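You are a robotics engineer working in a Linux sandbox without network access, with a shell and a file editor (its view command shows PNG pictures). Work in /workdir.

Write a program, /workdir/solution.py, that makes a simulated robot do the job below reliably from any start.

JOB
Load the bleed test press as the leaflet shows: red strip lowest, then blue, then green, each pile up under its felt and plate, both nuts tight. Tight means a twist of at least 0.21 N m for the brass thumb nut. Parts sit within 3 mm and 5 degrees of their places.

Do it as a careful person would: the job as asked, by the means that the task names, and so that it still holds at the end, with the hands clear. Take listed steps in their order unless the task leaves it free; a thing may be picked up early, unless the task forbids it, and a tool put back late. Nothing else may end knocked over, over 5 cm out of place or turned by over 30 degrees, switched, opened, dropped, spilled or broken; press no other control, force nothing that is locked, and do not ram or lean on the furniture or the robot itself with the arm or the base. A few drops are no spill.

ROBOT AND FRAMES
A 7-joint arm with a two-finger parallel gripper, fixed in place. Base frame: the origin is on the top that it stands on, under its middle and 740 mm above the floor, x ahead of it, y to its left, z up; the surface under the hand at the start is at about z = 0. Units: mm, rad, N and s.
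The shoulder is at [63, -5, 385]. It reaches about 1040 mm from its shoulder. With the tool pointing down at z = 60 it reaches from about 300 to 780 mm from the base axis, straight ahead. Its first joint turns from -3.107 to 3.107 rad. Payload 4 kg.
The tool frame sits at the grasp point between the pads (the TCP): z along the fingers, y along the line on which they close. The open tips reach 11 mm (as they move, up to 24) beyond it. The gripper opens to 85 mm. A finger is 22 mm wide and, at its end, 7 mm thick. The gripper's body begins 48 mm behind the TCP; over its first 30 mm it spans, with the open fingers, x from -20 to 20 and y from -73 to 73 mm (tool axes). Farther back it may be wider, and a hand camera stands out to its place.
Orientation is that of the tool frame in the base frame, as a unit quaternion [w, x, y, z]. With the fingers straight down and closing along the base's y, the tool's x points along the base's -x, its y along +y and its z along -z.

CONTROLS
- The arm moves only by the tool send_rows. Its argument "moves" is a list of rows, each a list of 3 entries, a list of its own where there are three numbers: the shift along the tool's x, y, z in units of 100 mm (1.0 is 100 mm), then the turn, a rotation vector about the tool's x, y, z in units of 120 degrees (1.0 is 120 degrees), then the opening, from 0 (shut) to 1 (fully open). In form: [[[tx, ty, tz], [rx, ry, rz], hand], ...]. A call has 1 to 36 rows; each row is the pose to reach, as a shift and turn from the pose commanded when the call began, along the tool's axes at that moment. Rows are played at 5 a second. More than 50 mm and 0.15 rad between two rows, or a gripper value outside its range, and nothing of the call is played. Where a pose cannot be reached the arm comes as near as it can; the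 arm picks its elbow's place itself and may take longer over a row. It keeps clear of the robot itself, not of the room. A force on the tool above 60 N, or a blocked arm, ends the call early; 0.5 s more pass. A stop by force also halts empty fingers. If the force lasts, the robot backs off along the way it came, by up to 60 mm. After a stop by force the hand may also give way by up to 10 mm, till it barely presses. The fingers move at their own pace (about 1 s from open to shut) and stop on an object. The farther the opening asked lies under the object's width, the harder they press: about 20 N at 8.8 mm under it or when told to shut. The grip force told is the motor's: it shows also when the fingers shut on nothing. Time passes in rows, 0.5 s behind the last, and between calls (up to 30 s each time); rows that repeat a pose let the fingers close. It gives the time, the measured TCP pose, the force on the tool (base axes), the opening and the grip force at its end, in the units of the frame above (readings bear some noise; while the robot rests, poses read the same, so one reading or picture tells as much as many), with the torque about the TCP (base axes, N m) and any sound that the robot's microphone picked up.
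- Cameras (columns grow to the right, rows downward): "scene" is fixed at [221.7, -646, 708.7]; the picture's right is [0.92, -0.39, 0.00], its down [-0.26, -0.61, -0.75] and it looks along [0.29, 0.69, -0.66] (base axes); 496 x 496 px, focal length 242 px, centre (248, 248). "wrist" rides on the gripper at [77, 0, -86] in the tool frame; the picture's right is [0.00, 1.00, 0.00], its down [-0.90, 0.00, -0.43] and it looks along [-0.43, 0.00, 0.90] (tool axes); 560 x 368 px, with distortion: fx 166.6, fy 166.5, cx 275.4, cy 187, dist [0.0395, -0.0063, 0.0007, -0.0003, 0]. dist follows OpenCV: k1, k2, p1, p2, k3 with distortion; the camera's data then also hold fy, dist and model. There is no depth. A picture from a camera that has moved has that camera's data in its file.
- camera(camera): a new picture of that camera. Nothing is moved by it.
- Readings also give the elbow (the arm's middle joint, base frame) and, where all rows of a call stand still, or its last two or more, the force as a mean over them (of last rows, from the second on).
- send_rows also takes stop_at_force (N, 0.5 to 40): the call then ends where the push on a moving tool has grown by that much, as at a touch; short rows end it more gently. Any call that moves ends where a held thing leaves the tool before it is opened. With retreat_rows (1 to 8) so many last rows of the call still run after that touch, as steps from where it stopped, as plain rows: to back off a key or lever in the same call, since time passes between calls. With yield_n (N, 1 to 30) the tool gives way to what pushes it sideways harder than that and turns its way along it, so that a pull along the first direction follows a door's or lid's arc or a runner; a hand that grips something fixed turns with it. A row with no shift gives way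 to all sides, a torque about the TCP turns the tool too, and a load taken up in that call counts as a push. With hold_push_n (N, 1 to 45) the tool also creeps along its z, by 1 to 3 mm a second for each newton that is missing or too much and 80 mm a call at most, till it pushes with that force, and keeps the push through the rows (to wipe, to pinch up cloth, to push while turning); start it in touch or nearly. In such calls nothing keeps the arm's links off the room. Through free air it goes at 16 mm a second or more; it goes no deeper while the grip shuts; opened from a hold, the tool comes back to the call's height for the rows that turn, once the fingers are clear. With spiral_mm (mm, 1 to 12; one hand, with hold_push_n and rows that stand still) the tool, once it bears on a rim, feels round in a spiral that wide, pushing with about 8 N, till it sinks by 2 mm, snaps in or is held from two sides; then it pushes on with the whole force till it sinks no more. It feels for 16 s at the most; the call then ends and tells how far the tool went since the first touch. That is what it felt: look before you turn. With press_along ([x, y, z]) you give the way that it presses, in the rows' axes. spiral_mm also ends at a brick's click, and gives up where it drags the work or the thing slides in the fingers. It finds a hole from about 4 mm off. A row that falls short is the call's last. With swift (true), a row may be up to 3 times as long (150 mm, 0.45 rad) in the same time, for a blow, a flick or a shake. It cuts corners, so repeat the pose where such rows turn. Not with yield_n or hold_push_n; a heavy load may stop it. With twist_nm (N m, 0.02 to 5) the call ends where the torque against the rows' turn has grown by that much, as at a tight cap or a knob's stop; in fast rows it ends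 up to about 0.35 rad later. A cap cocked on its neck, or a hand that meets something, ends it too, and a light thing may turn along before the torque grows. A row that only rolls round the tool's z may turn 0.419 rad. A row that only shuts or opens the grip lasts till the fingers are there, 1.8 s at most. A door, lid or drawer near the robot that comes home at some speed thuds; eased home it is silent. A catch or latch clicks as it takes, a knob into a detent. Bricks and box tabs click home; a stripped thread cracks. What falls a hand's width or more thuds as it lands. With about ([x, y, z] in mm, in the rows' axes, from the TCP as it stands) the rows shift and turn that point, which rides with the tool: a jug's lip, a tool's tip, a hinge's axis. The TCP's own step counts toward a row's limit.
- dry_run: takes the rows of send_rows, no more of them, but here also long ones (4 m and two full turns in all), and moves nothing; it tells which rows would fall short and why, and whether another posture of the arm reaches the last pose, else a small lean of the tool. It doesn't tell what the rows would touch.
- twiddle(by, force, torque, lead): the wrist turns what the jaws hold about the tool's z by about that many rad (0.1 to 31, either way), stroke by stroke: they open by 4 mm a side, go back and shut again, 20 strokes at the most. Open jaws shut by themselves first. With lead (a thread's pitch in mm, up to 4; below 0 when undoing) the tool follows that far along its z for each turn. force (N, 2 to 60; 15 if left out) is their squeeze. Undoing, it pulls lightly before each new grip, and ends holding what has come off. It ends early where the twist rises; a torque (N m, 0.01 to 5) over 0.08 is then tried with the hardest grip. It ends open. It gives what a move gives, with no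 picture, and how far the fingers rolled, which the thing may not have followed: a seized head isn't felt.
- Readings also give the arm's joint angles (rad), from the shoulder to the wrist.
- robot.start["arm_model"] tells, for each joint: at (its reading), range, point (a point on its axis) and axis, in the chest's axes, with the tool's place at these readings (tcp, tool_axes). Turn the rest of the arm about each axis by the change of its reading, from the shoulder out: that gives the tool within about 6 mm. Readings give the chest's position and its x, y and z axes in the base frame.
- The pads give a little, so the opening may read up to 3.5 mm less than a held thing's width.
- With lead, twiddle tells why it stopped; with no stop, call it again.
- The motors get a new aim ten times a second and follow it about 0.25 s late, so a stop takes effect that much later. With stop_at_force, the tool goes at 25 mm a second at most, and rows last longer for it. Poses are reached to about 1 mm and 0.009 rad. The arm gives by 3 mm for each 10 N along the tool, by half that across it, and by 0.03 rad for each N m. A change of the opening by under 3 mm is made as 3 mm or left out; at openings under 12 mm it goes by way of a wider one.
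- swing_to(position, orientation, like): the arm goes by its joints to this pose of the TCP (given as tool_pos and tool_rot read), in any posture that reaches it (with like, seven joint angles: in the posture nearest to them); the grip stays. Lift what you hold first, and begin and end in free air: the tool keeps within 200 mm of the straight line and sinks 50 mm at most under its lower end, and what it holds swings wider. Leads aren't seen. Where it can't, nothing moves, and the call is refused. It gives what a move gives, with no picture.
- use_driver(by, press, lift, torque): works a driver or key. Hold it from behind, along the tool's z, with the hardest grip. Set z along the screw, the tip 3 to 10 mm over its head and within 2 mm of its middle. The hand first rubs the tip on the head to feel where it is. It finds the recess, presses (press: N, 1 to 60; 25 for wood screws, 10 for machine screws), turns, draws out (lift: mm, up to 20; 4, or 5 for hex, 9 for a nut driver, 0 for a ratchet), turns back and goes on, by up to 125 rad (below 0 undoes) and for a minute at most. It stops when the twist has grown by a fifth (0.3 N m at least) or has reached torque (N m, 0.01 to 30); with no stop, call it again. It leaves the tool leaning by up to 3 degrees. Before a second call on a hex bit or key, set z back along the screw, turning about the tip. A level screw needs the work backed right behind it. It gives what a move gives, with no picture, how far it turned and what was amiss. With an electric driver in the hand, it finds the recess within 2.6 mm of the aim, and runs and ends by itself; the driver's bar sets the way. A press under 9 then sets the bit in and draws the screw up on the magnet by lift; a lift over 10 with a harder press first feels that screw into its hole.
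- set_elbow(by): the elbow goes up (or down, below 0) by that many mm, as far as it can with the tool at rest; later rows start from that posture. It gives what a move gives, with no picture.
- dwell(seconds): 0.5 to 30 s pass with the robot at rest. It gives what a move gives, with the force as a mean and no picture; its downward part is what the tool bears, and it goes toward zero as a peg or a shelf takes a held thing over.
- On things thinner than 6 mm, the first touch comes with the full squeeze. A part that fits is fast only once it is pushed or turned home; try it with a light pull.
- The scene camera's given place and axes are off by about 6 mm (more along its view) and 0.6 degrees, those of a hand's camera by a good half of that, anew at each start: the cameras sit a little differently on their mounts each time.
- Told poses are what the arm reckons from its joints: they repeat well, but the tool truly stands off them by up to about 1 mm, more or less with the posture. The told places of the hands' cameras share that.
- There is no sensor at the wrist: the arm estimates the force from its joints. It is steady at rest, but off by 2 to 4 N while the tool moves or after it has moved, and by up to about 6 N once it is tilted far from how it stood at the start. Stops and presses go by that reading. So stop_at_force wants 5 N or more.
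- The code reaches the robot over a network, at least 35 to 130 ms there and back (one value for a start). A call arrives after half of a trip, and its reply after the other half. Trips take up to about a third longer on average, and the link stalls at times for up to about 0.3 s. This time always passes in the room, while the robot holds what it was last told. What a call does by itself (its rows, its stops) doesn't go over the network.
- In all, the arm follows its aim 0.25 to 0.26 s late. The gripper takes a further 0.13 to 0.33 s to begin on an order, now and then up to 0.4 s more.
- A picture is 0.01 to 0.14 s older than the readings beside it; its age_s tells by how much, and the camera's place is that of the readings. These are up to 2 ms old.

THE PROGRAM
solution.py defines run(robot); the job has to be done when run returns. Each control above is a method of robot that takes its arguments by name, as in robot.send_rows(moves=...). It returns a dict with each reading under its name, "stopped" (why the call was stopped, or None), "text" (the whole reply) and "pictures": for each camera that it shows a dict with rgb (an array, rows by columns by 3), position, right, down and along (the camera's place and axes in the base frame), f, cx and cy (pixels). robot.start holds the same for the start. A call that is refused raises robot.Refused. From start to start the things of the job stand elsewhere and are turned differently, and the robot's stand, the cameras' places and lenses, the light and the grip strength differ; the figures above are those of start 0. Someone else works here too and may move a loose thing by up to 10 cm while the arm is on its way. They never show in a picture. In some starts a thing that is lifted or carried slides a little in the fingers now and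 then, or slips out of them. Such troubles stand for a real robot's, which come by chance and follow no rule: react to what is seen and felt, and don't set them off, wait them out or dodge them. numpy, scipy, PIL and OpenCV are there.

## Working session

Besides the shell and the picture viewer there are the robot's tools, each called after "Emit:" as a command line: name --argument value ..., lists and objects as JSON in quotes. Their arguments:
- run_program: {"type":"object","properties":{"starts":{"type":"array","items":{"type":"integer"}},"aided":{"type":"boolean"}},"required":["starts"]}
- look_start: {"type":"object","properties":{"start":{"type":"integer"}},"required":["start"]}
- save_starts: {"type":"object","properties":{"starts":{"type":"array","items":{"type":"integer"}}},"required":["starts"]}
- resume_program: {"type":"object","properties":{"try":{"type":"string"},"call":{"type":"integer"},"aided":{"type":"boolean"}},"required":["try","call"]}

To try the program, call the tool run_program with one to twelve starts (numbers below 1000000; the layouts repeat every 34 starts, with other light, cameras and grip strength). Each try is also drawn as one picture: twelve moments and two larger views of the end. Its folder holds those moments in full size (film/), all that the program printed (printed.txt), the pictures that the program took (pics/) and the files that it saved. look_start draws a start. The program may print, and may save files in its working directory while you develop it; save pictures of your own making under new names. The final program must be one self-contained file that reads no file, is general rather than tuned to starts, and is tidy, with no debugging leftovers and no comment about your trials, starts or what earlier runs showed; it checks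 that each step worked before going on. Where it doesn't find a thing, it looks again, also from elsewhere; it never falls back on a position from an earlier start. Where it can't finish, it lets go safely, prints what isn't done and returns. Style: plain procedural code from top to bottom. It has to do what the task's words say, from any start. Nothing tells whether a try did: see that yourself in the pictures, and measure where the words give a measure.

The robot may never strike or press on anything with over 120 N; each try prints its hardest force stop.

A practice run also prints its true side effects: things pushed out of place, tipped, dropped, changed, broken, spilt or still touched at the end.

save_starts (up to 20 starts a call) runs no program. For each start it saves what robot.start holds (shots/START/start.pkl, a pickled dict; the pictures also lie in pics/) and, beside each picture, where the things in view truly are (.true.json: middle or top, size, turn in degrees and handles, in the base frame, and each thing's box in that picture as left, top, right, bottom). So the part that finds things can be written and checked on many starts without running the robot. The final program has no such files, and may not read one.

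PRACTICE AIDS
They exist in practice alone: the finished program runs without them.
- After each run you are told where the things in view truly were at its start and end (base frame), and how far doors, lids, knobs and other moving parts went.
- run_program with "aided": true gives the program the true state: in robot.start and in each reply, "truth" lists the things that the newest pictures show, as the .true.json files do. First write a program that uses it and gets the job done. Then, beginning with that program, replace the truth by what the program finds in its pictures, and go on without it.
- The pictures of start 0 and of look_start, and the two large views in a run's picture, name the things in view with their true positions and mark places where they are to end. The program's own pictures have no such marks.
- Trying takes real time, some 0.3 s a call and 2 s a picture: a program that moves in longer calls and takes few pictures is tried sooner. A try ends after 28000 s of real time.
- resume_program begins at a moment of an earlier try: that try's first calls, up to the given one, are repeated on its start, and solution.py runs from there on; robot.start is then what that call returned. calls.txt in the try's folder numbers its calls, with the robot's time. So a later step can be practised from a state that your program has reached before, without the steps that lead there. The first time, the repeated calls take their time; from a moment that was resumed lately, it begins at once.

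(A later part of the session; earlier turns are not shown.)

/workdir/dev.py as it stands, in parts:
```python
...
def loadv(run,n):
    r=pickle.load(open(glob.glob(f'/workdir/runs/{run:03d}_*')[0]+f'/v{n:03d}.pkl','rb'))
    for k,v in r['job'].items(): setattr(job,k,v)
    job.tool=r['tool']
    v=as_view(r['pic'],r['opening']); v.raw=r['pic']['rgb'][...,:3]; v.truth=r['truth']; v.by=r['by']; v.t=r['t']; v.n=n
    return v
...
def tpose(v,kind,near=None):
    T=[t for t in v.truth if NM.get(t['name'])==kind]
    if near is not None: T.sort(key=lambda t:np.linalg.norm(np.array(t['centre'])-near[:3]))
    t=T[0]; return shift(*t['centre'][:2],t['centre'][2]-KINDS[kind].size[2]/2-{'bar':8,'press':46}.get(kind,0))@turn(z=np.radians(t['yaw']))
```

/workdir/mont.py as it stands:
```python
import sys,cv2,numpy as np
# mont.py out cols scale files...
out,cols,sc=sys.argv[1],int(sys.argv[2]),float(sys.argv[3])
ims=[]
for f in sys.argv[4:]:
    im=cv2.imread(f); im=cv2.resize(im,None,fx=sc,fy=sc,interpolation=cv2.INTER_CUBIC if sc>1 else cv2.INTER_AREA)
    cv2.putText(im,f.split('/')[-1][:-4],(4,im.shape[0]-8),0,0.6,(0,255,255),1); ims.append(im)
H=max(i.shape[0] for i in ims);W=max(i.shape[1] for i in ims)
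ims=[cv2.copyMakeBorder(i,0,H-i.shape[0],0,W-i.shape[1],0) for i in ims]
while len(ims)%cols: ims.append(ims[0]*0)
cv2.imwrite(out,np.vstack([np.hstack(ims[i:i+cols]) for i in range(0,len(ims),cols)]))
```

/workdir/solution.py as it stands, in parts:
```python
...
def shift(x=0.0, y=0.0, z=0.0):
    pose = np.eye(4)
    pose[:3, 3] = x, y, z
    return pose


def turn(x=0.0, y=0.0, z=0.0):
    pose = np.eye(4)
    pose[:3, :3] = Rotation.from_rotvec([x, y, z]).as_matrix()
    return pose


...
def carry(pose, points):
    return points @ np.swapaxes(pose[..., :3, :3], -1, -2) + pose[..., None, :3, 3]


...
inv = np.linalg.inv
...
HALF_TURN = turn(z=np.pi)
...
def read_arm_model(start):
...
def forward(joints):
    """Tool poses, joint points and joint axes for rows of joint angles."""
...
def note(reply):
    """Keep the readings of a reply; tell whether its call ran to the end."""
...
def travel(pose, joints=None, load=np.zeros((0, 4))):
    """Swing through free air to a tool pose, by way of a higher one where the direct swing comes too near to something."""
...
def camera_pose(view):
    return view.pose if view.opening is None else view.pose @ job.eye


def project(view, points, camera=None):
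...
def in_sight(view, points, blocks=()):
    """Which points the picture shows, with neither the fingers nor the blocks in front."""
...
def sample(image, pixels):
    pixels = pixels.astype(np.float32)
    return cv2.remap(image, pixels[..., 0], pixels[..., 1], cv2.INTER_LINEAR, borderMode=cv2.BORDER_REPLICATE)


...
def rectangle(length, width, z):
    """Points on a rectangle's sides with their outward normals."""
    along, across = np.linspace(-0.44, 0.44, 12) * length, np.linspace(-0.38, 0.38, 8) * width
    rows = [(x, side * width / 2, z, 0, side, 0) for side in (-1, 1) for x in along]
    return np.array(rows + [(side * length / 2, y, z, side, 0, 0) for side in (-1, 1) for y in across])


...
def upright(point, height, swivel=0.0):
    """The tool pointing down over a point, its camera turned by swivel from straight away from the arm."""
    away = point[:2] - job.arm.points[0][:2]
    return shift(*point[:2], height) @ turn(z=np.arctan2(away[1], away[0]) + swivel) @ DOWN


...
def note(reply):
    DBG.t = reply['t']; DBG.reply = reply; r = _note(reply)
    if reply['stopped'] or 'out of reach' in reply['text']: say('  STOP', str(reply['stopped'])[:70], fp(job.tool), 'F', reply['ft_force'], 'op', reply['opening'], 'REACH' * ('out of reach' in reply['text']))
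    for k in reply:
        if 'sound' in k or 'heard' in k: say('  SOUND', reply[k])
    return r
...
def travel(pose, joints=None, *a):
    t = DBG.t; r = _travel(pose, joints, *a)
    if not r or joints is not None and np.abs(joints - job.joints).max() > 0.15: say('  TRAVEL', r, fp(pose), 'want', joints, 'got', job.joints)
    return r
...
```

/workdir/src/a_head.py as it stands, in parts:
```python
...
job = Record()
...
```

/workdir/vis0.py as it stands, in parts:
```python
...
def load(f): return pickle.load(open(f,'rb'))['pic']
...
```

View /workdir/pics/a.png

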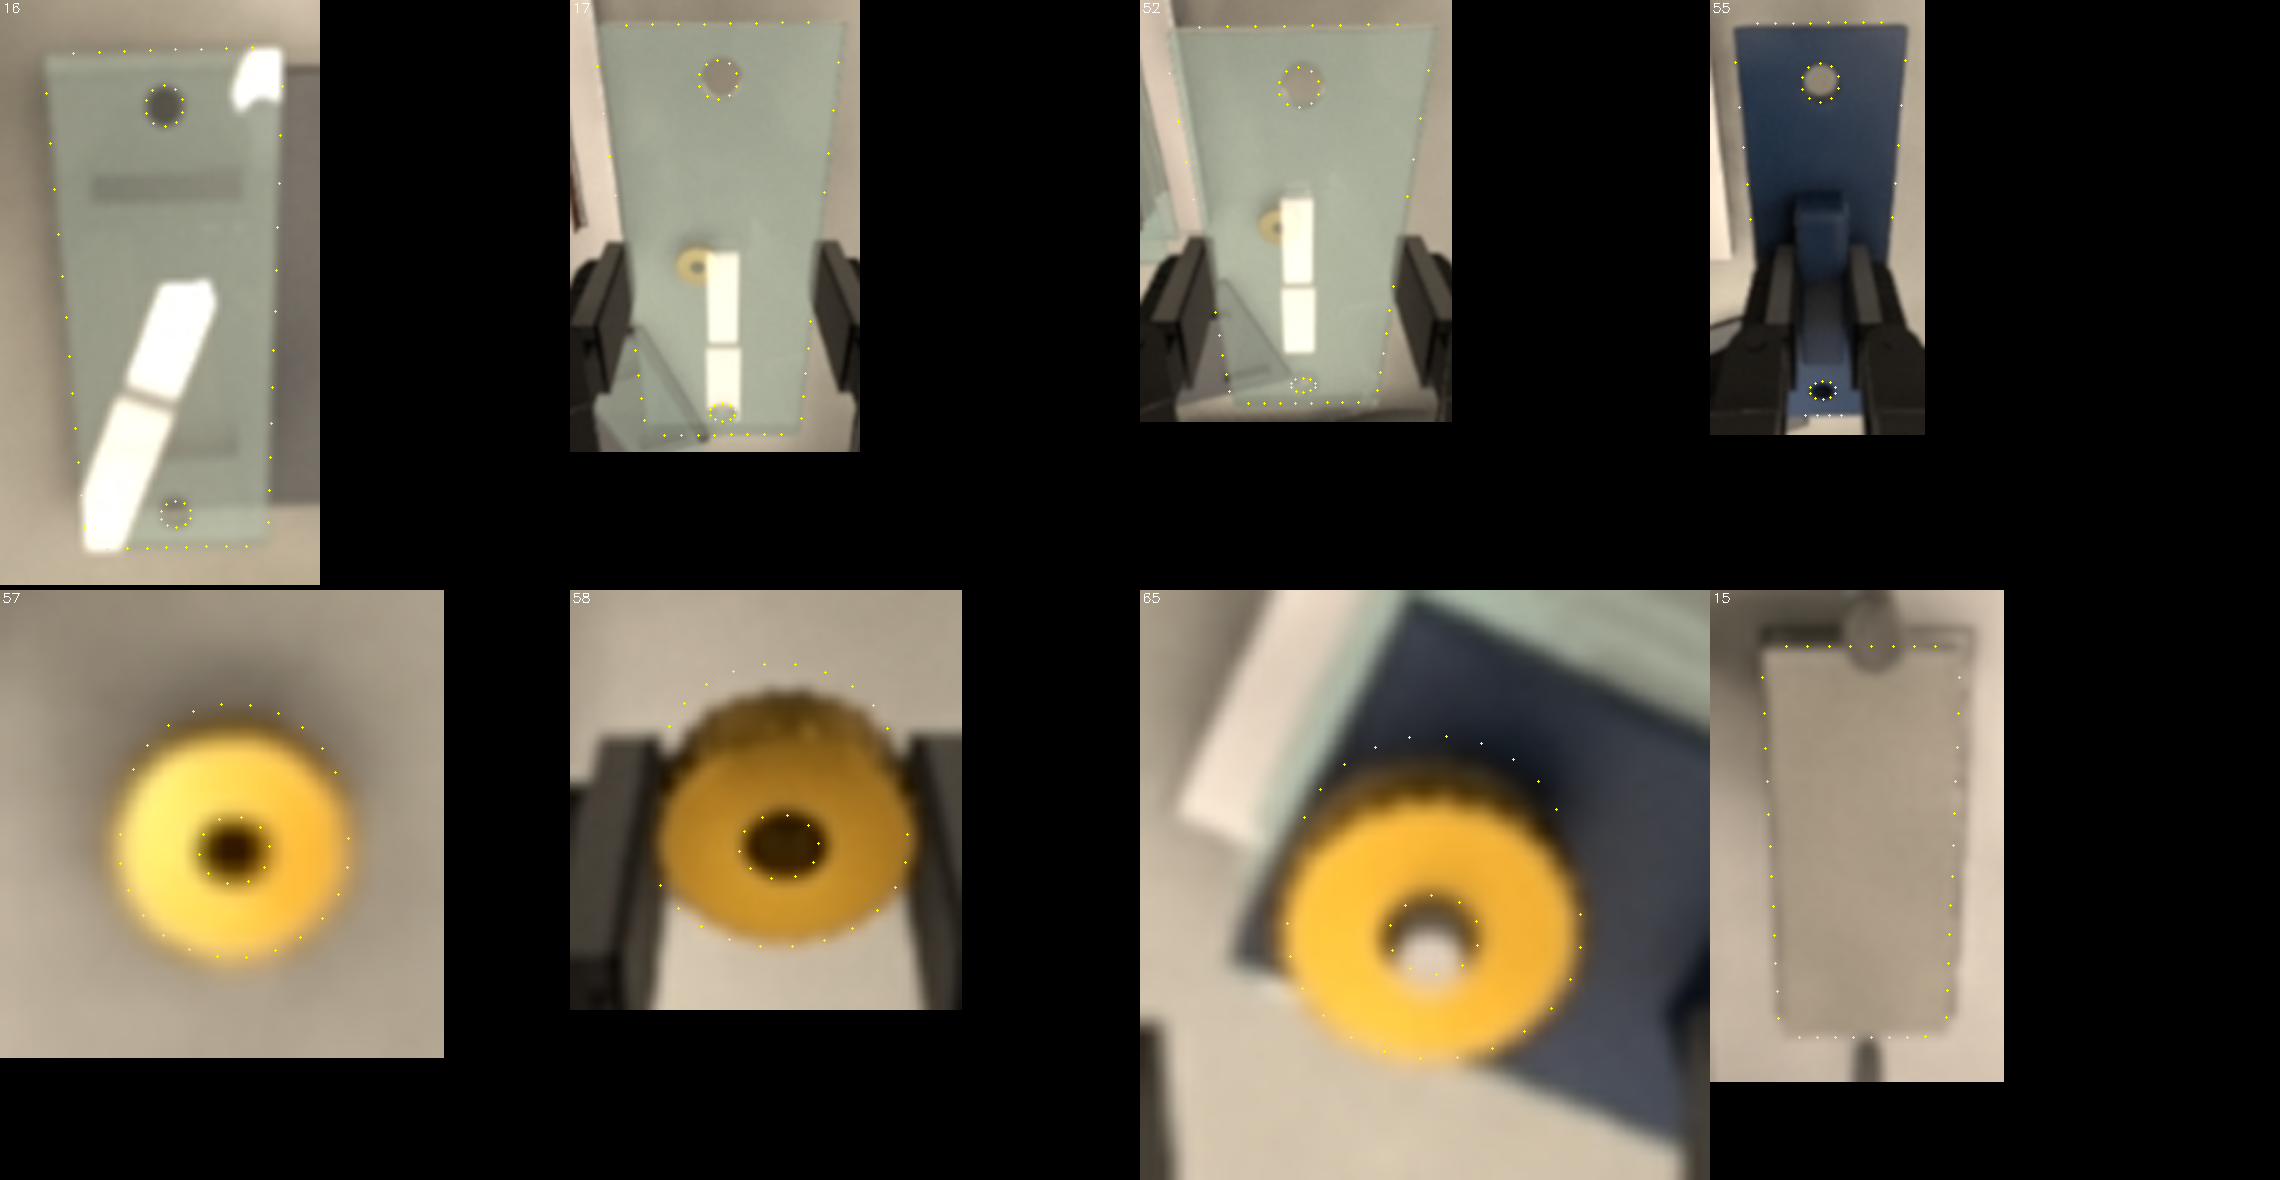

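```bash
cd /workdir; cat > t3.py <<'EOF'
from dev import *
# measured edge offsets (mm, outward) per side for strips against truth pose
for n,k in ((8,'red strip'),(11,'red strip'),(19,'blue strip'),(22,'blue strip'),(23,'blue strip'),(26,'blue strip'),(27,'blue strip'),(30,'blue strip'),(39,'green strip'),(42,'green strip'),(9,'red strip'),(10,'red strip'),(20,'blue strip'),(21,'blue strip'),(24,'blue strip'),(25,'blue strip'),(28,'blue strip'),(29,'blue strip'),(40,'green strip'),(41,'green strip')):
    v=loadv(15,n); p=shift(-0.6,-0.7,0)@tpose(v,k)
    if (inv(p)@camera_pose(v))[0,3]<0: p=p@HALF_TURN
    out=[]
    R=rectangle(90,40,11)
    for name,sel,z in (('near',R[:,3]>0,0),('far',R[:,3]<0,11),('L',R[:,4]>0,11),('R',R[:,4]<0,11)):
        r=R[sel].copy(); r[:,2]=z
        r=r[in_sight(v,carry(p,r[:,:3]))]
        offs=np.arange(-5,3,0.1)
        P=r[:,None,:3]+offs[None,:,None]*r[:,None,3:]
        prof=sample(v.rgb,project(v,carry(p,P))).mean(0)
        g=np.linalg.norm(gaussian_filter1d(prof,3,axis=0,order=1),axis=1)
        ch=prof/prof.sum(1,keepdims=True); gc=np.linalg.norm(gaussian_filter1d(ch,3,axis=0,order=1),axis=1)
        out.append('%s %.1f/%.1f'%(name,offs[g.argmax()],offs[gc.argmax()]))
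    print(n,k[:3],v.by[0][:8],(inv(p)@camera_pose(v))[:3,3].round(),*out)
EOF
python3 t3.py; python3 -c "
import pickle;s=pickle.load(open('/workdir/shots/0/start.pkl','rb'));print(s['arm_model']['range'])"; tail -5 runs/015_start0/calls.txt | cut -c1-300; ls -la --time-style=full-iso runs/015_start0/v000.pkl runs/015_start0/v070.pkl runs/015_start0/solution.py
```

```text
8 red locate [ 75.  -2. 225.] near -0.9/-1.8 far -2.3/-2.9 L -0.1/-0.6 R -1.7/-2.1
11 red lies_rig [ 80.  -0. 224.] near -0.9/-3.7 far -1.5/-3.3 L -1.8/-2.7 R -1.1/-2.6
19 blu locate [ 77.  -2. 225.] near -2.7/-2.8 far -1.6/-3.4 L 2.5/0.4 R -1.2/-1.5
22 blu lies_rig [ 78.   0. 205.] near -1.3/-3.6 far -1.4/-3.5 L -0.6/-2.3 R -1.0/-2.6
23 blu locate [ 80.  -0. 205.] near -0.6/-3.5 far -1.4/-3.6 L -0.7/-2.3 R -1.2/-2.6
26 blu lies_rig [ 82.   2. 206.] near -0.2/-2.9 far -1.8/-3.7 L -0.3/-1.9 R -1.6/-3.0
27 blu locate [ 80.   2. 206.] near -0.1/-2.8 far -2.2/-4.2 L -0.5/-2.1 R -1.3/-2.9
30 blu lies_rig [ 79.   1. 207.] near -0.0/-2.2 far -2.2/-4.3 L -0.4/-2.1 R -1.2/-2.7
39 gre locate [ 75.  -1. 225.] near 0.6/-2.4 far -1.2/-3.1 L -1.2/-1.4 R -1.5/-1.6
42 gre lies_rig [ 78.   0. 186.] near -0.8/-1.5 far -2.0/-3.7 L -0.7/-2.0 R -1.4/-2.5
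9 red put_in [ 80.   1. 113.] near -0.0/-0.8 far -2.5/-3.8 L -0.7/-1.2 R -1.4/-2.0
10 red lower_be [ 79.  -0. 113.] near -1.2/-1.5 far -1.3/-2.4 L -0.5/-1.2 R -1.2/-1.8
20 blu put_in [ 79.   0. 114.] near -1.0/-2.5 far -1.2/-2.0 L -1.0/-1.8 R -1.0/-1.7
21 blu lower_be [ 79.   0. 113.] near -0.6/-2.3 far -1.6/-2.4 L -1.2/-2.1 R -0.8/-1.5
24 blu put_in [ 80.   1. 113.] near -0.7/-2.4 far -1.9/-3.3 L -1.0/-1.7 R -1.2/-2.0
25 blu lower_be [ 80.   0. 113.] near -0.2/-2.3 far -1.9/-3.3 L -1.3/-2.1 R -0.7/-1.5
28 blu put_in [ 80.   2. 114.] near -0.4/-1.8 far -2.2/-3.6 L -1.1/-1.7 R -1.0/-1.8
29 blu lower_be [ 80.   2. 114.] near -0.1/-1.9 far -2.4/-3.8 L -1.4/-2.4 R -0.6/-1.4
40 gre put_in [ 79.   0. 114.] near -0.7/-2.4 far -1.8/-2.4 L -1.1/-1.8 R -0.9/-1.6
41 gre lower_be [ 79.   1. 113.] near -0.7/-2.7 far -2.6/-3.0 L -1.6/-2.4 R -0.6/-1.4
[[-3.05433, 3.05433], [-2.19911, 2.19911], [-3.05433, 3.05433], [0.03491, 2.53073], [-3.05433, 3.05433], [-2.04204, 2.04204], [-3.05433, 3.05433]]
715 1189.8 s send_rows
716 1191.6 s send_rows
717 1192.5 s send_rows
718 1193.7 s send_rows
719 1194.9 s send_rows
-rw-r--r-- 1 agent agent  47471 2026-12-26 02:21:35.883529318 +0000 runs/015_start0/solution.py
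-rw-r--r-- 1 agent agent 622433 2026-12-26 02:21:49.982741764 +0000 runs/015_start0/v000.pkl
-rw-r--r-- 1 agent agent 625474 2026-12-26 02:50:34.871370202 +0000 runs/015_start0/v070.pkl
```

```bash
cd /workdir; ls runs/015_start0/film; python3 mont.py pics/a.png 3 1 $(ls runs/015_start0/film/*scene* 2>/dev/null| sed -n '8,10p'); python3 - <<'EOF'
import pickle
for n in range(59,71):
    r=pickle.load(open(f'/workdir/runs/015_start0/v{n:03d}.pkl','rb')) if False else None
EOF
cat > t4.py <<'EOF'
from dev import *
for n in range(57,71):
    v=loadv(15,n); print(n,v.t,v.by[:2],job.joints)
EOF
python3 t4.py; sed -n '330,360p' runs/015_start0/calls.txt | tr '\n' ';'
```

```text
00_0s.png
01_36s.png
02_96s.png
03_133s.png
04_189s.png
05_295s.png
06_407s.png
07_622s.png
08_729s.png
09_857s.png
10_1058s.png
11_1195s.png
57 487.0 ['locate', 'pick_up'] [ 0.35  0.47 -0.02  2.28  0.02  0.39  0.14]
58 496.6 ['put_in', 'bring'] [ 0.23  0.64  0.    1.86  0.    0.64 -0.23]
59 511.6 ['lies_right', 'bring'] [ 0.45  0.69  0.02  1.74 -0.01  0.71 -0.43]
60 519.4 ['reach_nut', 'turn_nut'] [ 0.43  0.7  -0.    1.75  0.    0.7   1.45]
61 637.0 ['locate', 'pick_up'] [-0.17  0.45  0.    2.33 -0.02  0.36  0.2 ]
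62 647.9 ['put_in', 'bring'] [ 0.31  0.49  0.    2.23 -0.01  0.42 -0.29]
63 662.0 ['lies_right', 'bring'] [ 0.59  0.54  0.04  2.09 -0.04  0.51 -0.54]
64 670.0 ['reach_nut', 'turn_nut'] [0.57 0.56 0.   2.1  0.   0.48 1.45]
65 787.7 ['reach_nut', 'turn_nut'] [ 0.56  0.56 -0.01  2.09  0.02  0.49  1.44]
66 854.1 ['reach_nut', 'turn_nut'] [ 0.44  0.7   0.01  1.75 -0.01  0.69  1.47]
67 922.2 ['reach_nut', 'turn_nut'] [0.57 0.56 0.   2.1  0.   0.48 1.45]
68 1000.9 ['reach_nut', 'turn_nut'] [ 0.44  0.7   0.02  1.75 -0.02  0.69  1.48]
69 1087.8 ['reach_nut', 'turn_nut'] [ 0.56  0.56 -0.01  2.1  -0.    0.49  1.46]
70 1113.7 ['reach_nut', 'turn_nut'] [ 0.44  0.7   0.01  1.75 -0.01  0.7   1.47]
330 494.5 s send_rows;331 496.6 s swing_to;332 496.7 s camera;333 498.2 s send_rows;334 499.2 s send_rows;335 500.1 s send_rows;336 500.9 s send_rows;337 501.9 s send_rows;338 502.7 s send_rows;339 505.3 s send_rows;340 508.4 s send_rows;341 510.6 s send_rows;342 511.6 s send_rows;343 511.8 s camera;344 513.1 s send_rows;345 519.4 s swing_to;346 519.5 s camera;347 521.8 s send_rows;348 522.7 s send_rows;349 523.5 s send_rows;350 524.3 s send_rows;351 525.2 s send_rows;352 526.8 s send_rows;353 529.6 s send_rows;354 533.4 s send_rows;355 534.4 s send_rows;356 535.2 s send_rows;357 536.0 s send_rows;358 536.9 s send_rows;359 538.5 s send_rows;360 541.3 s send_rows;Traceback (most recent call last):
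  File "/workdir/mont.py", line 8, in <module>
    H=max(i.shape[0] for i in ims);W=max(i.shape[1] for i in ims)
ValueError: max() iterable argument is empty
```

```bash
cd /workdir; python3 mont.py pics/a.png 3 1 runs/015_start0/film/07_622s.png runs/015_start0/film/08_729s.png runs/015_start0/film/10_1058s.png; grep -h "joint" runs/01[0-4]*/printed.txt | head -20
```

```text
{'stopped': None, 't': 469.8, 'tool_pos': [488.1, 199.8, 120.2], 'tool_rot': [0.001, -0.004, 1.0, -0.001], 'ft_force': [-0.2, 0.9, -0.4], 'mean force': [-0.05, 0.83, -0.38], 'ft_torque': [-0.13, 0.06, -0.05], 'opening': 62.4, 'grip_force': 0.1, 'joint angles': [0.946, 0.913, 0.831, 1.787, -0.88, 0.859, -2.824], 'elbow': [262.1, 268.0, 637.8], 'chest position': [0.2, 0.0, 384.6], 'chest axes': [[1.0, 0.0, 0.0], [0.0, 1.0, 0.0], [0.0, 0.0, 1.0]], 'fingers rolled': 12.566, 'strokes': 5}
joint angles: [0.946, 0.913, 0.831, 1.787, -0.88, 0.859, -2.824]
{'stopped': 'it turns too hard, or the strokes slip, at about 0.24 N m', 't': 499.0, 'tool_pos': [488.2, 200.0, 119.4], 'tool_rot': [-0.001, -0.132, 0.991, -0.003], 'ft_force': [-0.2, 1.3, -0.4], 'mean force': [-0.11, 1.28, -0.45], 'ft_torque': [-0.23, 0.06, 0.0], 'opening': 41.7, 'grip_force': 0.1, 'joint angles': [0.916, 0.895, 0.773, 1.778, -0.824, 0.831, -2.611], 'elbow': [267.0, 257.9, 645.2], 'chest position': [0.2, 0.0, 384.6], 'chest axes': [[1.0, 0.0, 0.0], [0.0, 1.0, 0.0], [0.0, 0.0, 1.0]], 'fingers rolled': 2.443, 'strokes': 3}
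joint angles: [0.916, 0.895, 0.773, 1.778, -0.824, 0.831, -2.611]
{'stopped': 'the twist at the wrist rose to the torque asked for', 't': 562.4, 'tool_pos': [487.7, 199.0, 123.4], 'tool_rot': [0.0, -0.551, 0.834, 0.005], 'ft_force': [-0.3, -0.6, 0.0], 'mean force': [-0.13, -0.26, -0.13], 'ft_torque': [0.09, -0.02, -0.04], 'opening': 62.4, 'grip_force': 0.0, 'joint angles': [0.777, 0.815, 0.546, 1.778, -0.62, 0.73, -1.866], 'elbow': [284.9, 212.1, 671.0], 'chest position': [0.2, 0.0, 384.6], 'chest axes': [[1.0, 0.0, 0.0], [0.0, 1.0, 0.0], [0.0, 0.0, 1.0]], 'fingers rolled': 5.498, 'strokes': 5}
joint angles: [0.777, 0.815, 0.546, 1.778, -0.62, 0.73, -1.866]
joint angles: [1.105, 1.641, 2.047, 1.754, -1.546, 2.051, -3.061]
out of reach, approached as far as the arm can: row 5 (row 5: joint 6, 7 at its end (1 is at the shoulder); short by 1.0 mm and 0.122 rad)
joints allow a turn about the tool's z of: [0.0, -6.109]
joint angles: [1.107, 1.641, 2.046, 1.756, -1.546, 2.049, -3.061]
out of reach, approached as far as the arm can: row 1 (row 1: joint 6, 7 at its end (1 is at the shoulder); short by 0.0 mm and 0.14 rad)
joints allow a turn about the tool's z of: [0.0, -6.109]
```

View /workdir/pics/a.png

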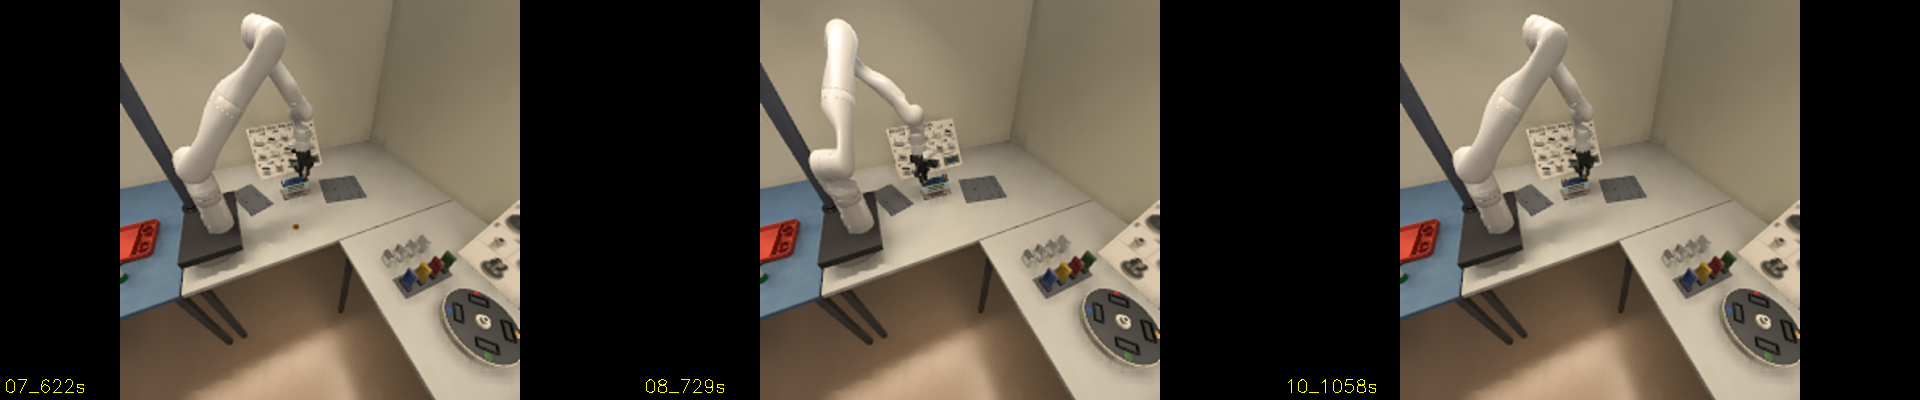

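```bash
cd /workdir; cat > t4.py <<'EOF'
from dev import *
t0=None
for n in (0,3,7,8,11,18,30,42,53,56,59,60,61,64,65,66,68,70):
    v=loadv(15,n); m=os.path.getmtime(f'runs/015_start0/v{n:03d}.pkl'); t0=t0 or m; print(n,v.t,round(m-t0),v.by[:2])
EOF
python3 t4.py
```

```text
0 7.0 0 ['look_round', 'find_press']
3 22.6 17 ['look_round', 'find_press']
7 41.4 37 ['look_round', 'find_press']
8 67.1 70 ['locate', 'pick_up']
11 94.1 101 ['lies_right', 'bring']
18 161.9 185 ['lies_right', 'bring']
30 245.8 294 ['lies_right', 'bring']
42 356.3 439 ['lies_right', 'bring']
53 449.7 568 ['lies_right', 'bring']
56 482.0 610 ['lies_right', 'bring']
59 511.6 648 ['lies_right', 'bring']
60 519.4 655 ['reach_nut', 'turn_nut']
61 637.0 834 ['locate', 'pick_up']
64 670.0 877 ['reach_nut', 'turn_nut']
65 787.7 1074 ['reach_nut', 'turn_nut']
66 854.1 1214 ['reach_nut', 'turn_nut']
68 1000.9 1506 ['reach_nut', 'turn_nut']
70 1113.7 1725 ['reach_nut', 'turn_nut']
```

```bash
cd /workdir; cat src/[a-y]_*.py > solution.py; cat >> solution.py <<'EOF'

def run(robot):
    import time
    job.robot, job.arm, job.eye = robot, read_arm_model(robot.start), np.eye(4)
    job.press = job.leaflet = job.origin = None
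    note(robot.start); job.jaws, job.centre = job.opening, job.tool[:3, 3]
    open('t0','w').write('x')
    p=job.tool[:3,3].copy()
    travel(upright(p,330,2.6))
    print(job.joints)
    def rows(angles,jaws):
        r=robot.send_rows(moves=[[[0,0,0],[0,0,a/np.radians(120)],j/85] for a,j in zip(angles,jaws)]); note(r)
        print(r['t'],r['stopped'],np.round(job.joints,2),job.tool[:3,3],job.opening,r['text'][-200:] if 'reach' in r['text'] else '')
    rows([0],[35])
    for k in range(2):
        a=list(np.linspace(0,5.4,14)[1:])
        rows(a+[5.4],[35]*13+[25])
        a=list(-np.linspace(0,5.4,14)[1:])
        rows([0]+a,[35]*14)
    q=job.joints.copy(); q[6]-=5.2*np.sign(q[6])
    T=forward(q[None])[0][0]
    r=robot.swing_to(position=list(job.tool[:3,3]),orientation=list(np.roll(Rotation.from_matrix((job.tool@turn(z=5.2))[:3,:3]).as_quat(),1)),like=list(q)); note(r); print(r['t'],np.round(job.joints,2),job.tool[:3,3])
    open('t1','w').write('x')
EOF
```

```text
(no output)
```

Emit:
run_program --starts '[1,2,3,4]' --aided true

```text
start 1: the program ran to its end; ended at 44 s after 7 calls; force stops 0; side effects: none; picture: runs/016_start1/film.png
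truly, at the start (base frame, mm): red carpet strip middle [555.0, 307.0, 23.0], turned -6.0 degrees; white felt pad middle [670.0, 217.0, 19.0], turned -6.0 degrees; clear press plate middle [169.0, 204.0, 20.0], turned 0.0 degrees; blue carpet strip middle [563.0, 385.0, 23.0], turned -6.0 degrees; white felt pad middle [678.0, 294.0, 19.0], turned -6.0 degrees; clear press plate middle [168.0, 294.0, 20.0], turned 0.0 degrees; green carpet strip middle [547.0, 230.0, 23.0], turned -6.0 degrees; white felt pad middle [686.0, 372.0, 19.0], turned -6.0 degrees; clear press plate middle [168.0, 384.0, 20.0], turned 0.0 degrees; blue pressure bar middle [342.0, 367.0, 13.0], turned -17.0 degrees; brass thumb nut middle [483.0, -11.0, 8.0], turned -37.0 degrees; brass thumb nut middle [288.0, 101.0, 8.0], turned -80.0 degrees; leaflet middle [411.0, 548.0, 133.0], turned -3.0 degrees; plate board middle [168.0, 294.0, 9.0], turned 0.0 degrees; bleed test press middle [380.0, 250.0, 55.0], turned 0.0 degrees
truly, at the end (base frame, mm): red carpet strip middle [555.0, 307.0, 23.0], turned -6.0 degrees; white felt pad middle [670.0, 217.0, 19.0], turned -6.0 degrees; clear press plate middle [169.0, 204.0, 20.0], turned 0.0 degrees; blue carpet strip middle [563.0, 385.0, 23.0], turned -6.0 degrees; white felt pad middle [678.0, 294.0, 19.0], turned -6.0 degrees; clear press plate middle [168.0, 294.0, 20.0], turned 0.0 degrees; green carpet strip middle [547.0, 230.0, 23.0], turned -6.0 degrees; white felt pad middle [686.0, 372.0, 19.0], turned -6.0 degrees; clear press plate middle [168.0, 384.0, 20.0], turned 0.0 degrees; blue pressure bar middle [342.0, 367.0, 13.0], turned -17.0 degrees; brass thumb nut middle [483.0, -11.0, 8.0], turned -37.0 degrees; brass thumb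 nut middle [288.0, 101.0, 8.0], turned -80.0 degrees; leaflet middle [411.0, 548.0, 133.0], turned -3.0 degrees; plate board middle [168.0, 294.0, 9.0], turned 0.0 degrees
[ 1.332  0.595 -0.077  1.281  0.045  1.269  2.569]
4.6 None [ 1.33  0.6  -0.08  1.28  0.04  1.27  2.57] [161.9 524.6 330.2] 35.2 
11.0 None [ 1.95  0.81  1.18  1.31 -0.73  1.48 -2.26] [161.9 524.5 329.7] 25.2 
16.8 None [ 0.82  0.98 -1.39  1.26  0.96  1.59  1.95] [162.  524.8 329.5] 35.2 
22.9 None [ 1.95  0.8   1.18  1.31 -0.73  1.48 -2.26] [161.7 524.5 329.9] 25.2 
28.5 None [ 0.82  0.98 -1.39  1.26  0.96  1.6   1.95] [162.2 524.7 329.7] 35.2 
43.5 [ 0.93  0.75 -0.89  1.26  0.57  1.38 -3.01] [162.3 524.9 329.4]

start 2: the program ran to its end; ended at 45 s after 7 calls; force stops 0; side effects: none; picture: runs/016_start2/film.png
truly, at the start (base frame, mm): red carpet strip middle [631.0, 215.0, 23.0], turned -25.0 degrees; white felt pad middle [711.0, 93.0, 19.0], turned -25.0 degrees; clear press plate middle [176.0, 155.0, 20.0], turned -3.0 degrees; blue carpet strip middle [663.0, 286.0, 23.0], turned -25.0 degrees; white felt pad middle [743.0, 163.0, 19.0], turned -25.0 degrees; clear press plate middle [181.0, 245.0, 20.0], turned -3.0 degrees; green carpet strip middle [598.0, 144.0, 23.0], turned -25.0 degrees; white felt pad middle [776.0, 234.0, 19.0], turned -25.0 degrees; clear press plate middle [186.0, 335.0, 20.0], turned -3.0 degrees; blue pressure bar middle [423.0, 386.0, 13.0], turned 169.0 degrees; brass thumb nut middle [301.0, 238.0, 8.0], turned 87.0 degrees; brass thumb nut middle [346.0, 127.0, 8.0], turned 167.0 degrees; leaflet middle [347.0, 555.0, 133.0], turned 5.0 degrees; plate board middle [181.0, 245.0, 9.0], turned -3.0 degrees
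truly, at the end (base frame, mm): red carpet strip middle [631.0, 215.0, 23.0], turned -25.0 degrees; white felt pad middle [711.0, 93.0, 19.0], turned -25.0 degrees; clear press plate middle [176.0, 155.0, 20.0], turned -3.0 degrees; blue carpet strip middle [663.0, 286.0, 23.0], turned -25.0 degrees; white felt pad middle [743.0, 163.0, 19.0], turned -25.0 degrees; clear press plate middle [181.0, 245.0, 20.0], turned -3.0 degrees; green carpet strip middle [598.0, 144.0, 23.0], turned -25.0 degrees; white felt pad middle [776.0, 234.0, 19.0], turned -25.0 degrees; clear press plate middle [186.0, 335.0, 20.0], turned -3.0 degrees; blue pressure bar middle [423.0, 386.0, 13.0], turned 169.0 degrees; brass thumb nut middle [301.0, 238.0, 8.0], turned 87.0 degrees; brass thumb nut middle [346.0, 127.0, 8.0], turned 167.0 degrees; leaflet middle [347.0, 555.0, 133.0], turned 5.0 degrees; plate board middle [181.0, 245.0, 9.0], turned -3.0 degrees; bleed test press middle [430.0, 250.0, 55.0], turned 0.0 degrees
[ 1.244  0.386 -0.08   1.632  0.031  1.124  2.571]
4.8 None [ 1.24  0.39 -0.08  1.63  0.03  1.12  2.57] [175.  426.  330.3] 35.6 
12.4 None [ 1.46  0.38  0.22  1.64 -0.09  1.13 -2.71] [175.4 425.3 329.8] 25.6 
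18.5 None [ 0.55  0.93 -1.57  1.61  0.93  1.54  1.76] [174.7 425.6 330.1] 35.6 
24.8 None [ 1.45  0.38  0.2   1.64 -0.08  1.13 -2.72] [175.2 425.6 329.8] 25.6 
30.7 None [ 0.55  0.93 -1.57  1.61  0.93  1.54  1.77] [175.2 425.7 330.3] 35.6 
45.2 [ 0.71  0.55 -0.93  1.61  0.46  1.21 -3.02] [174.6 425.4 330.4]

start 3: the program ran to its end; ended at 42 s after 7 calls; force stops 0; side effects: none; picture: runs/016_start3/film.png
truly, at the start (base frame, mm): red carpet strip middle [626.0, 109.0, 23.0], turned 3.0 degrees; white felt pad middle [754.0, 38.0, 19.0], turned 3.0 degrees; clear press plate middle [201.0, 20.0, 20.0], turned 5.0 degrees; blue carpet strip middle [622.0, 187.0, 23.0], turned 3.0 degrees; white felt pad middle [750.0, 115.0, 19.0], turned 3.0 degrees; clear press plate middle [194.0, 110.0, 20.0], turned 5.0 degrees; green carpet strip middle [630.0, 31.0, 23.0], turned 3.0 degrees; white felt pad middle [746.0, 193.0, 19.0], turned 3.0 degrees; clear press plate middle [187.0, 200.0, 20.0], turned 5.0 degrees; blue pressure bar middle [424.0, 274.0, 13.0], turned -147.0 degrees; brass thumb nut middle [323.0, 15.0, 8.0], turned -2.0 degrees; brass thumb nut middle [393.0, 56.0, 8.0], turned 7.0 degrees; leaflet middle [443.0, 455.0, 133.0], turned -1.0 degrees; bleed test press middle [430.0, 150.0, 55.0], turned 0.0 degrees; plate board middle [194.0, 110.0, 9.0], turned 5.0 degrees
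truly, at the end (base frame, mm): red carpet strip middle [626.0, 109.0, 23.0], turned 3.0 degrees; white felt pad middle [754.0, 38.0, 19.0], turned 3.0 degrees; clear press plate middle [201.0, 20.0, 20.0], turned 5.0 degrees; blue carpet strip middle [622.0, 187.0, 23.0], turned 3.0 degrees; white felt pad middle [750.0, 115.0, 19.0], turned 3.0 degrees; clear press plate middle [194.0, 110.0, 20.0], turned 5.0 degrees; green carpet strip middle [630.0, 31.0, 23.0], turned 3.0 degrees; white felt pad middle [746.0, 193.0, 19.0], turned 3.0 degrees; clear press plate middle [187.0, 200.0, 20.0], turned 5.0 degrees; blue pressure bar middle [424.0, 274.0, 13.0], turned -147.0 degrees; brass thumb nut middle [323.0, 15.0, 8.0], turned -2.0 degrees; brass thumb nut middle [393.0, 56.0, 8.0], turned 7.0 degrees; leaflet middle [443.0, 455.0, 133.0], turned -1.0 degrees; bleed test press middle [430.0, 150.0, 55.0], turned 0.0 degrees; plate board middle [194.0, 110.0, 9.0], turned 5.0 degrees
[ 0.951  0.304 -0.016  1.752  0.003  1.084  2.602]
3.8 None [ 0.95  0.3  -0.02  1.75  0.    1.08  2.6 ] [289.6 333.3 329.6] 34.6 
10.8 None [ 1.66  0.41  0.97  1.78 -0.36  1.15 -2.42] [289.9 333.1 330.2] 24.8 
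16.3 None [ 0.14  0.96 -1.69  1.72  0.94  1.57  1.66] [289.4 333.1 330.3] 34.6 
22.4 None [ 1.67  0.41  0.99  1.78 -0.38  1.16 -2.4 ] [289.4 332.9 329.8] 24.8 
28.1 None [ 0.14  0.93 -1.66  1.73  0.93  1.55  1.68] [289.1 332.4 329.8] 34.6 
42.4 [ 0.28  0.48 -1.    1.73  0.44  1.17 -3.03] [289.  332.4 329.8]

start 4: the program ran to its end; ended at 42 s after 7 calls; force stops 0; side effects: none; picture: runs/016_start4/film.png
truly, at the start (base frame, mm): red carpet strip middle [220.0, 623.0, 23.0], turned 102.0 degrees; white felt pad middle [270.0, 761.0, 19.0], turned 102.0 degrees; clear press plate middle [328.0, 169.0, 20.0], turned 67.0 degrees; blue carpet strip middle [144.0, 607.0, 23.0], turned 102.0 degrees; white felt pad middle [194.0, 745.0, 19.0], turned 102.0 degrees; clear press plate middle [245.0, 203.0, 20.0], turned 67.0 degrees; green carpet strip middle [296.0, 640.0, 23.0], turned 102.0 degrees; white felt pad middle [118.0, 728.0, 19.0], turned 102.0 degrees; clear press plate middle [162.0, 238.0, 20.0], turned 67.0 degrees; blue pressure bar middle [34.0, 596.0, 13.0], turned -95.0 degrees; brass thumb nut middle [118.0, 367.0, 8.0], turned 177.0 degrees; brass thumb nut middle [104.0, 496.0, 8.0], turned -83.0 degrees; bleed test press middle [200.0, 430.0, 55.0], turned 90.0 degrees; plate board middle [245.0, 203.0, 9.0], turned 67.0 degrees
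truly, at the end (base frame, mm): red carpet strip middle [220.0, 623.0, 23.0], turned 102.0 degrees; white felt pad middle [270.0, 761.0, 19.0], turned 102.0 degrees; clear press plate middle [328.0, 169.0, 20.0], turned 67.0 degrees; blue carpet strip middle [144.0, 607.0, 23.0], turned 102.0 degrees; white felt pad middle [194.0, 745.0, 19.0], turned 102.0 degrees; clear press plate middle [245.0, 203.0, 20.0], turned 67.0 degrees; green carpet strip middle [296.0, 640.0, 23.0], turned 102.0 degrees; white felt pad middle [118.0, 728.0, 19.0], turned 102.0 degrees; clear press plate middle [162.0, 238.0, 20.0], turned 67.0 degrees; blue pressure bar middle [34.0, 596.0, 13.0], turned -95.0 degrees; brass thumb nut middle [118.0, 367.0, 8.0], turned 177.0 degrees; brass thumb nut middle [104.0, 496.0, 8.0], turned -83.0 degrees; bleed test press middle [200.0, 430.0, 55.0], turned 90.0 degrees; plate board middle [245.0, 203.0, 9.0], turned 67.0 degrees
[ 8.640e-01  5.200e-01 -3.000e-03  1.408e+00  2.000e-03  1.211e+00
  2.601e+00]
3.7 None [ 0.86  0.52 -0.    1.41  0.    1.21  2.6 ] [385.3 385.1 330.2] 34.8 
10.2 None [ 1.55  0.83  1.37  1.44 -0.82  1.51 -2.13] [384.8 385.1 329.7] 24.8 
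15.8 None [ 0.24  0.96 -1.46  1.38  0.96  1.58  1.88] [385.4 384.5 330.4] 34.8 
21.7 None [ 1.56  0.94  1.55  1.44 -0.95  1.63 -2.05] [385.  384.7 330. ] 24.8 
27.2 None [ 0.24  0.95 -1.44  1.38  0.94  1.56  1.9 ] [385.  385.4 330.5] 34.8 
42.1 [ 0.39  0.67 -0.87  1.39  0.52  1.31 -3.01] [384.3 385.2 330.7]
```

```bash
cd /workdir; ls -la --time-style=full-iso runs/016*/t[01]
```

```text
-rw-r--r-- 1 agent agent 1 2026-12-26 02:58:34.497715190 +0000 runs/016_start1/t0
-rw-r--r-- 1 agent agent 1 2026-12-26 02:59:05.813118779 +0000 runs/016_start1/t1
-rw-r--r-- 1 agent agent 1 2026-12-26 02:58:34.498809925 +0000 runs/016_start2/t0
-rw-r--r-- 1 agent agent 1 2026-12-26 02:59:07.851305658 +0000 runs/016_start2/t1
-rw-r--r-- 1 agent agent 1 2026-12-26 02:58:34.497560930 +0000 runs/016_start3/t0
-rw-r--r-- 1 agent agent 1 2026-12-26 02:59:07.136323195 +0000 runs/016_start3/t1
-rw-r--r-- 1 agent agent 1 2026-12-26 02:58:34.493417644 +0000 runs/016_start4/t0
-rw-r--r-- 1 agent agent 1 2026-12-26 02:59:06.459128530 +0000 runs/016_start4/t1
```

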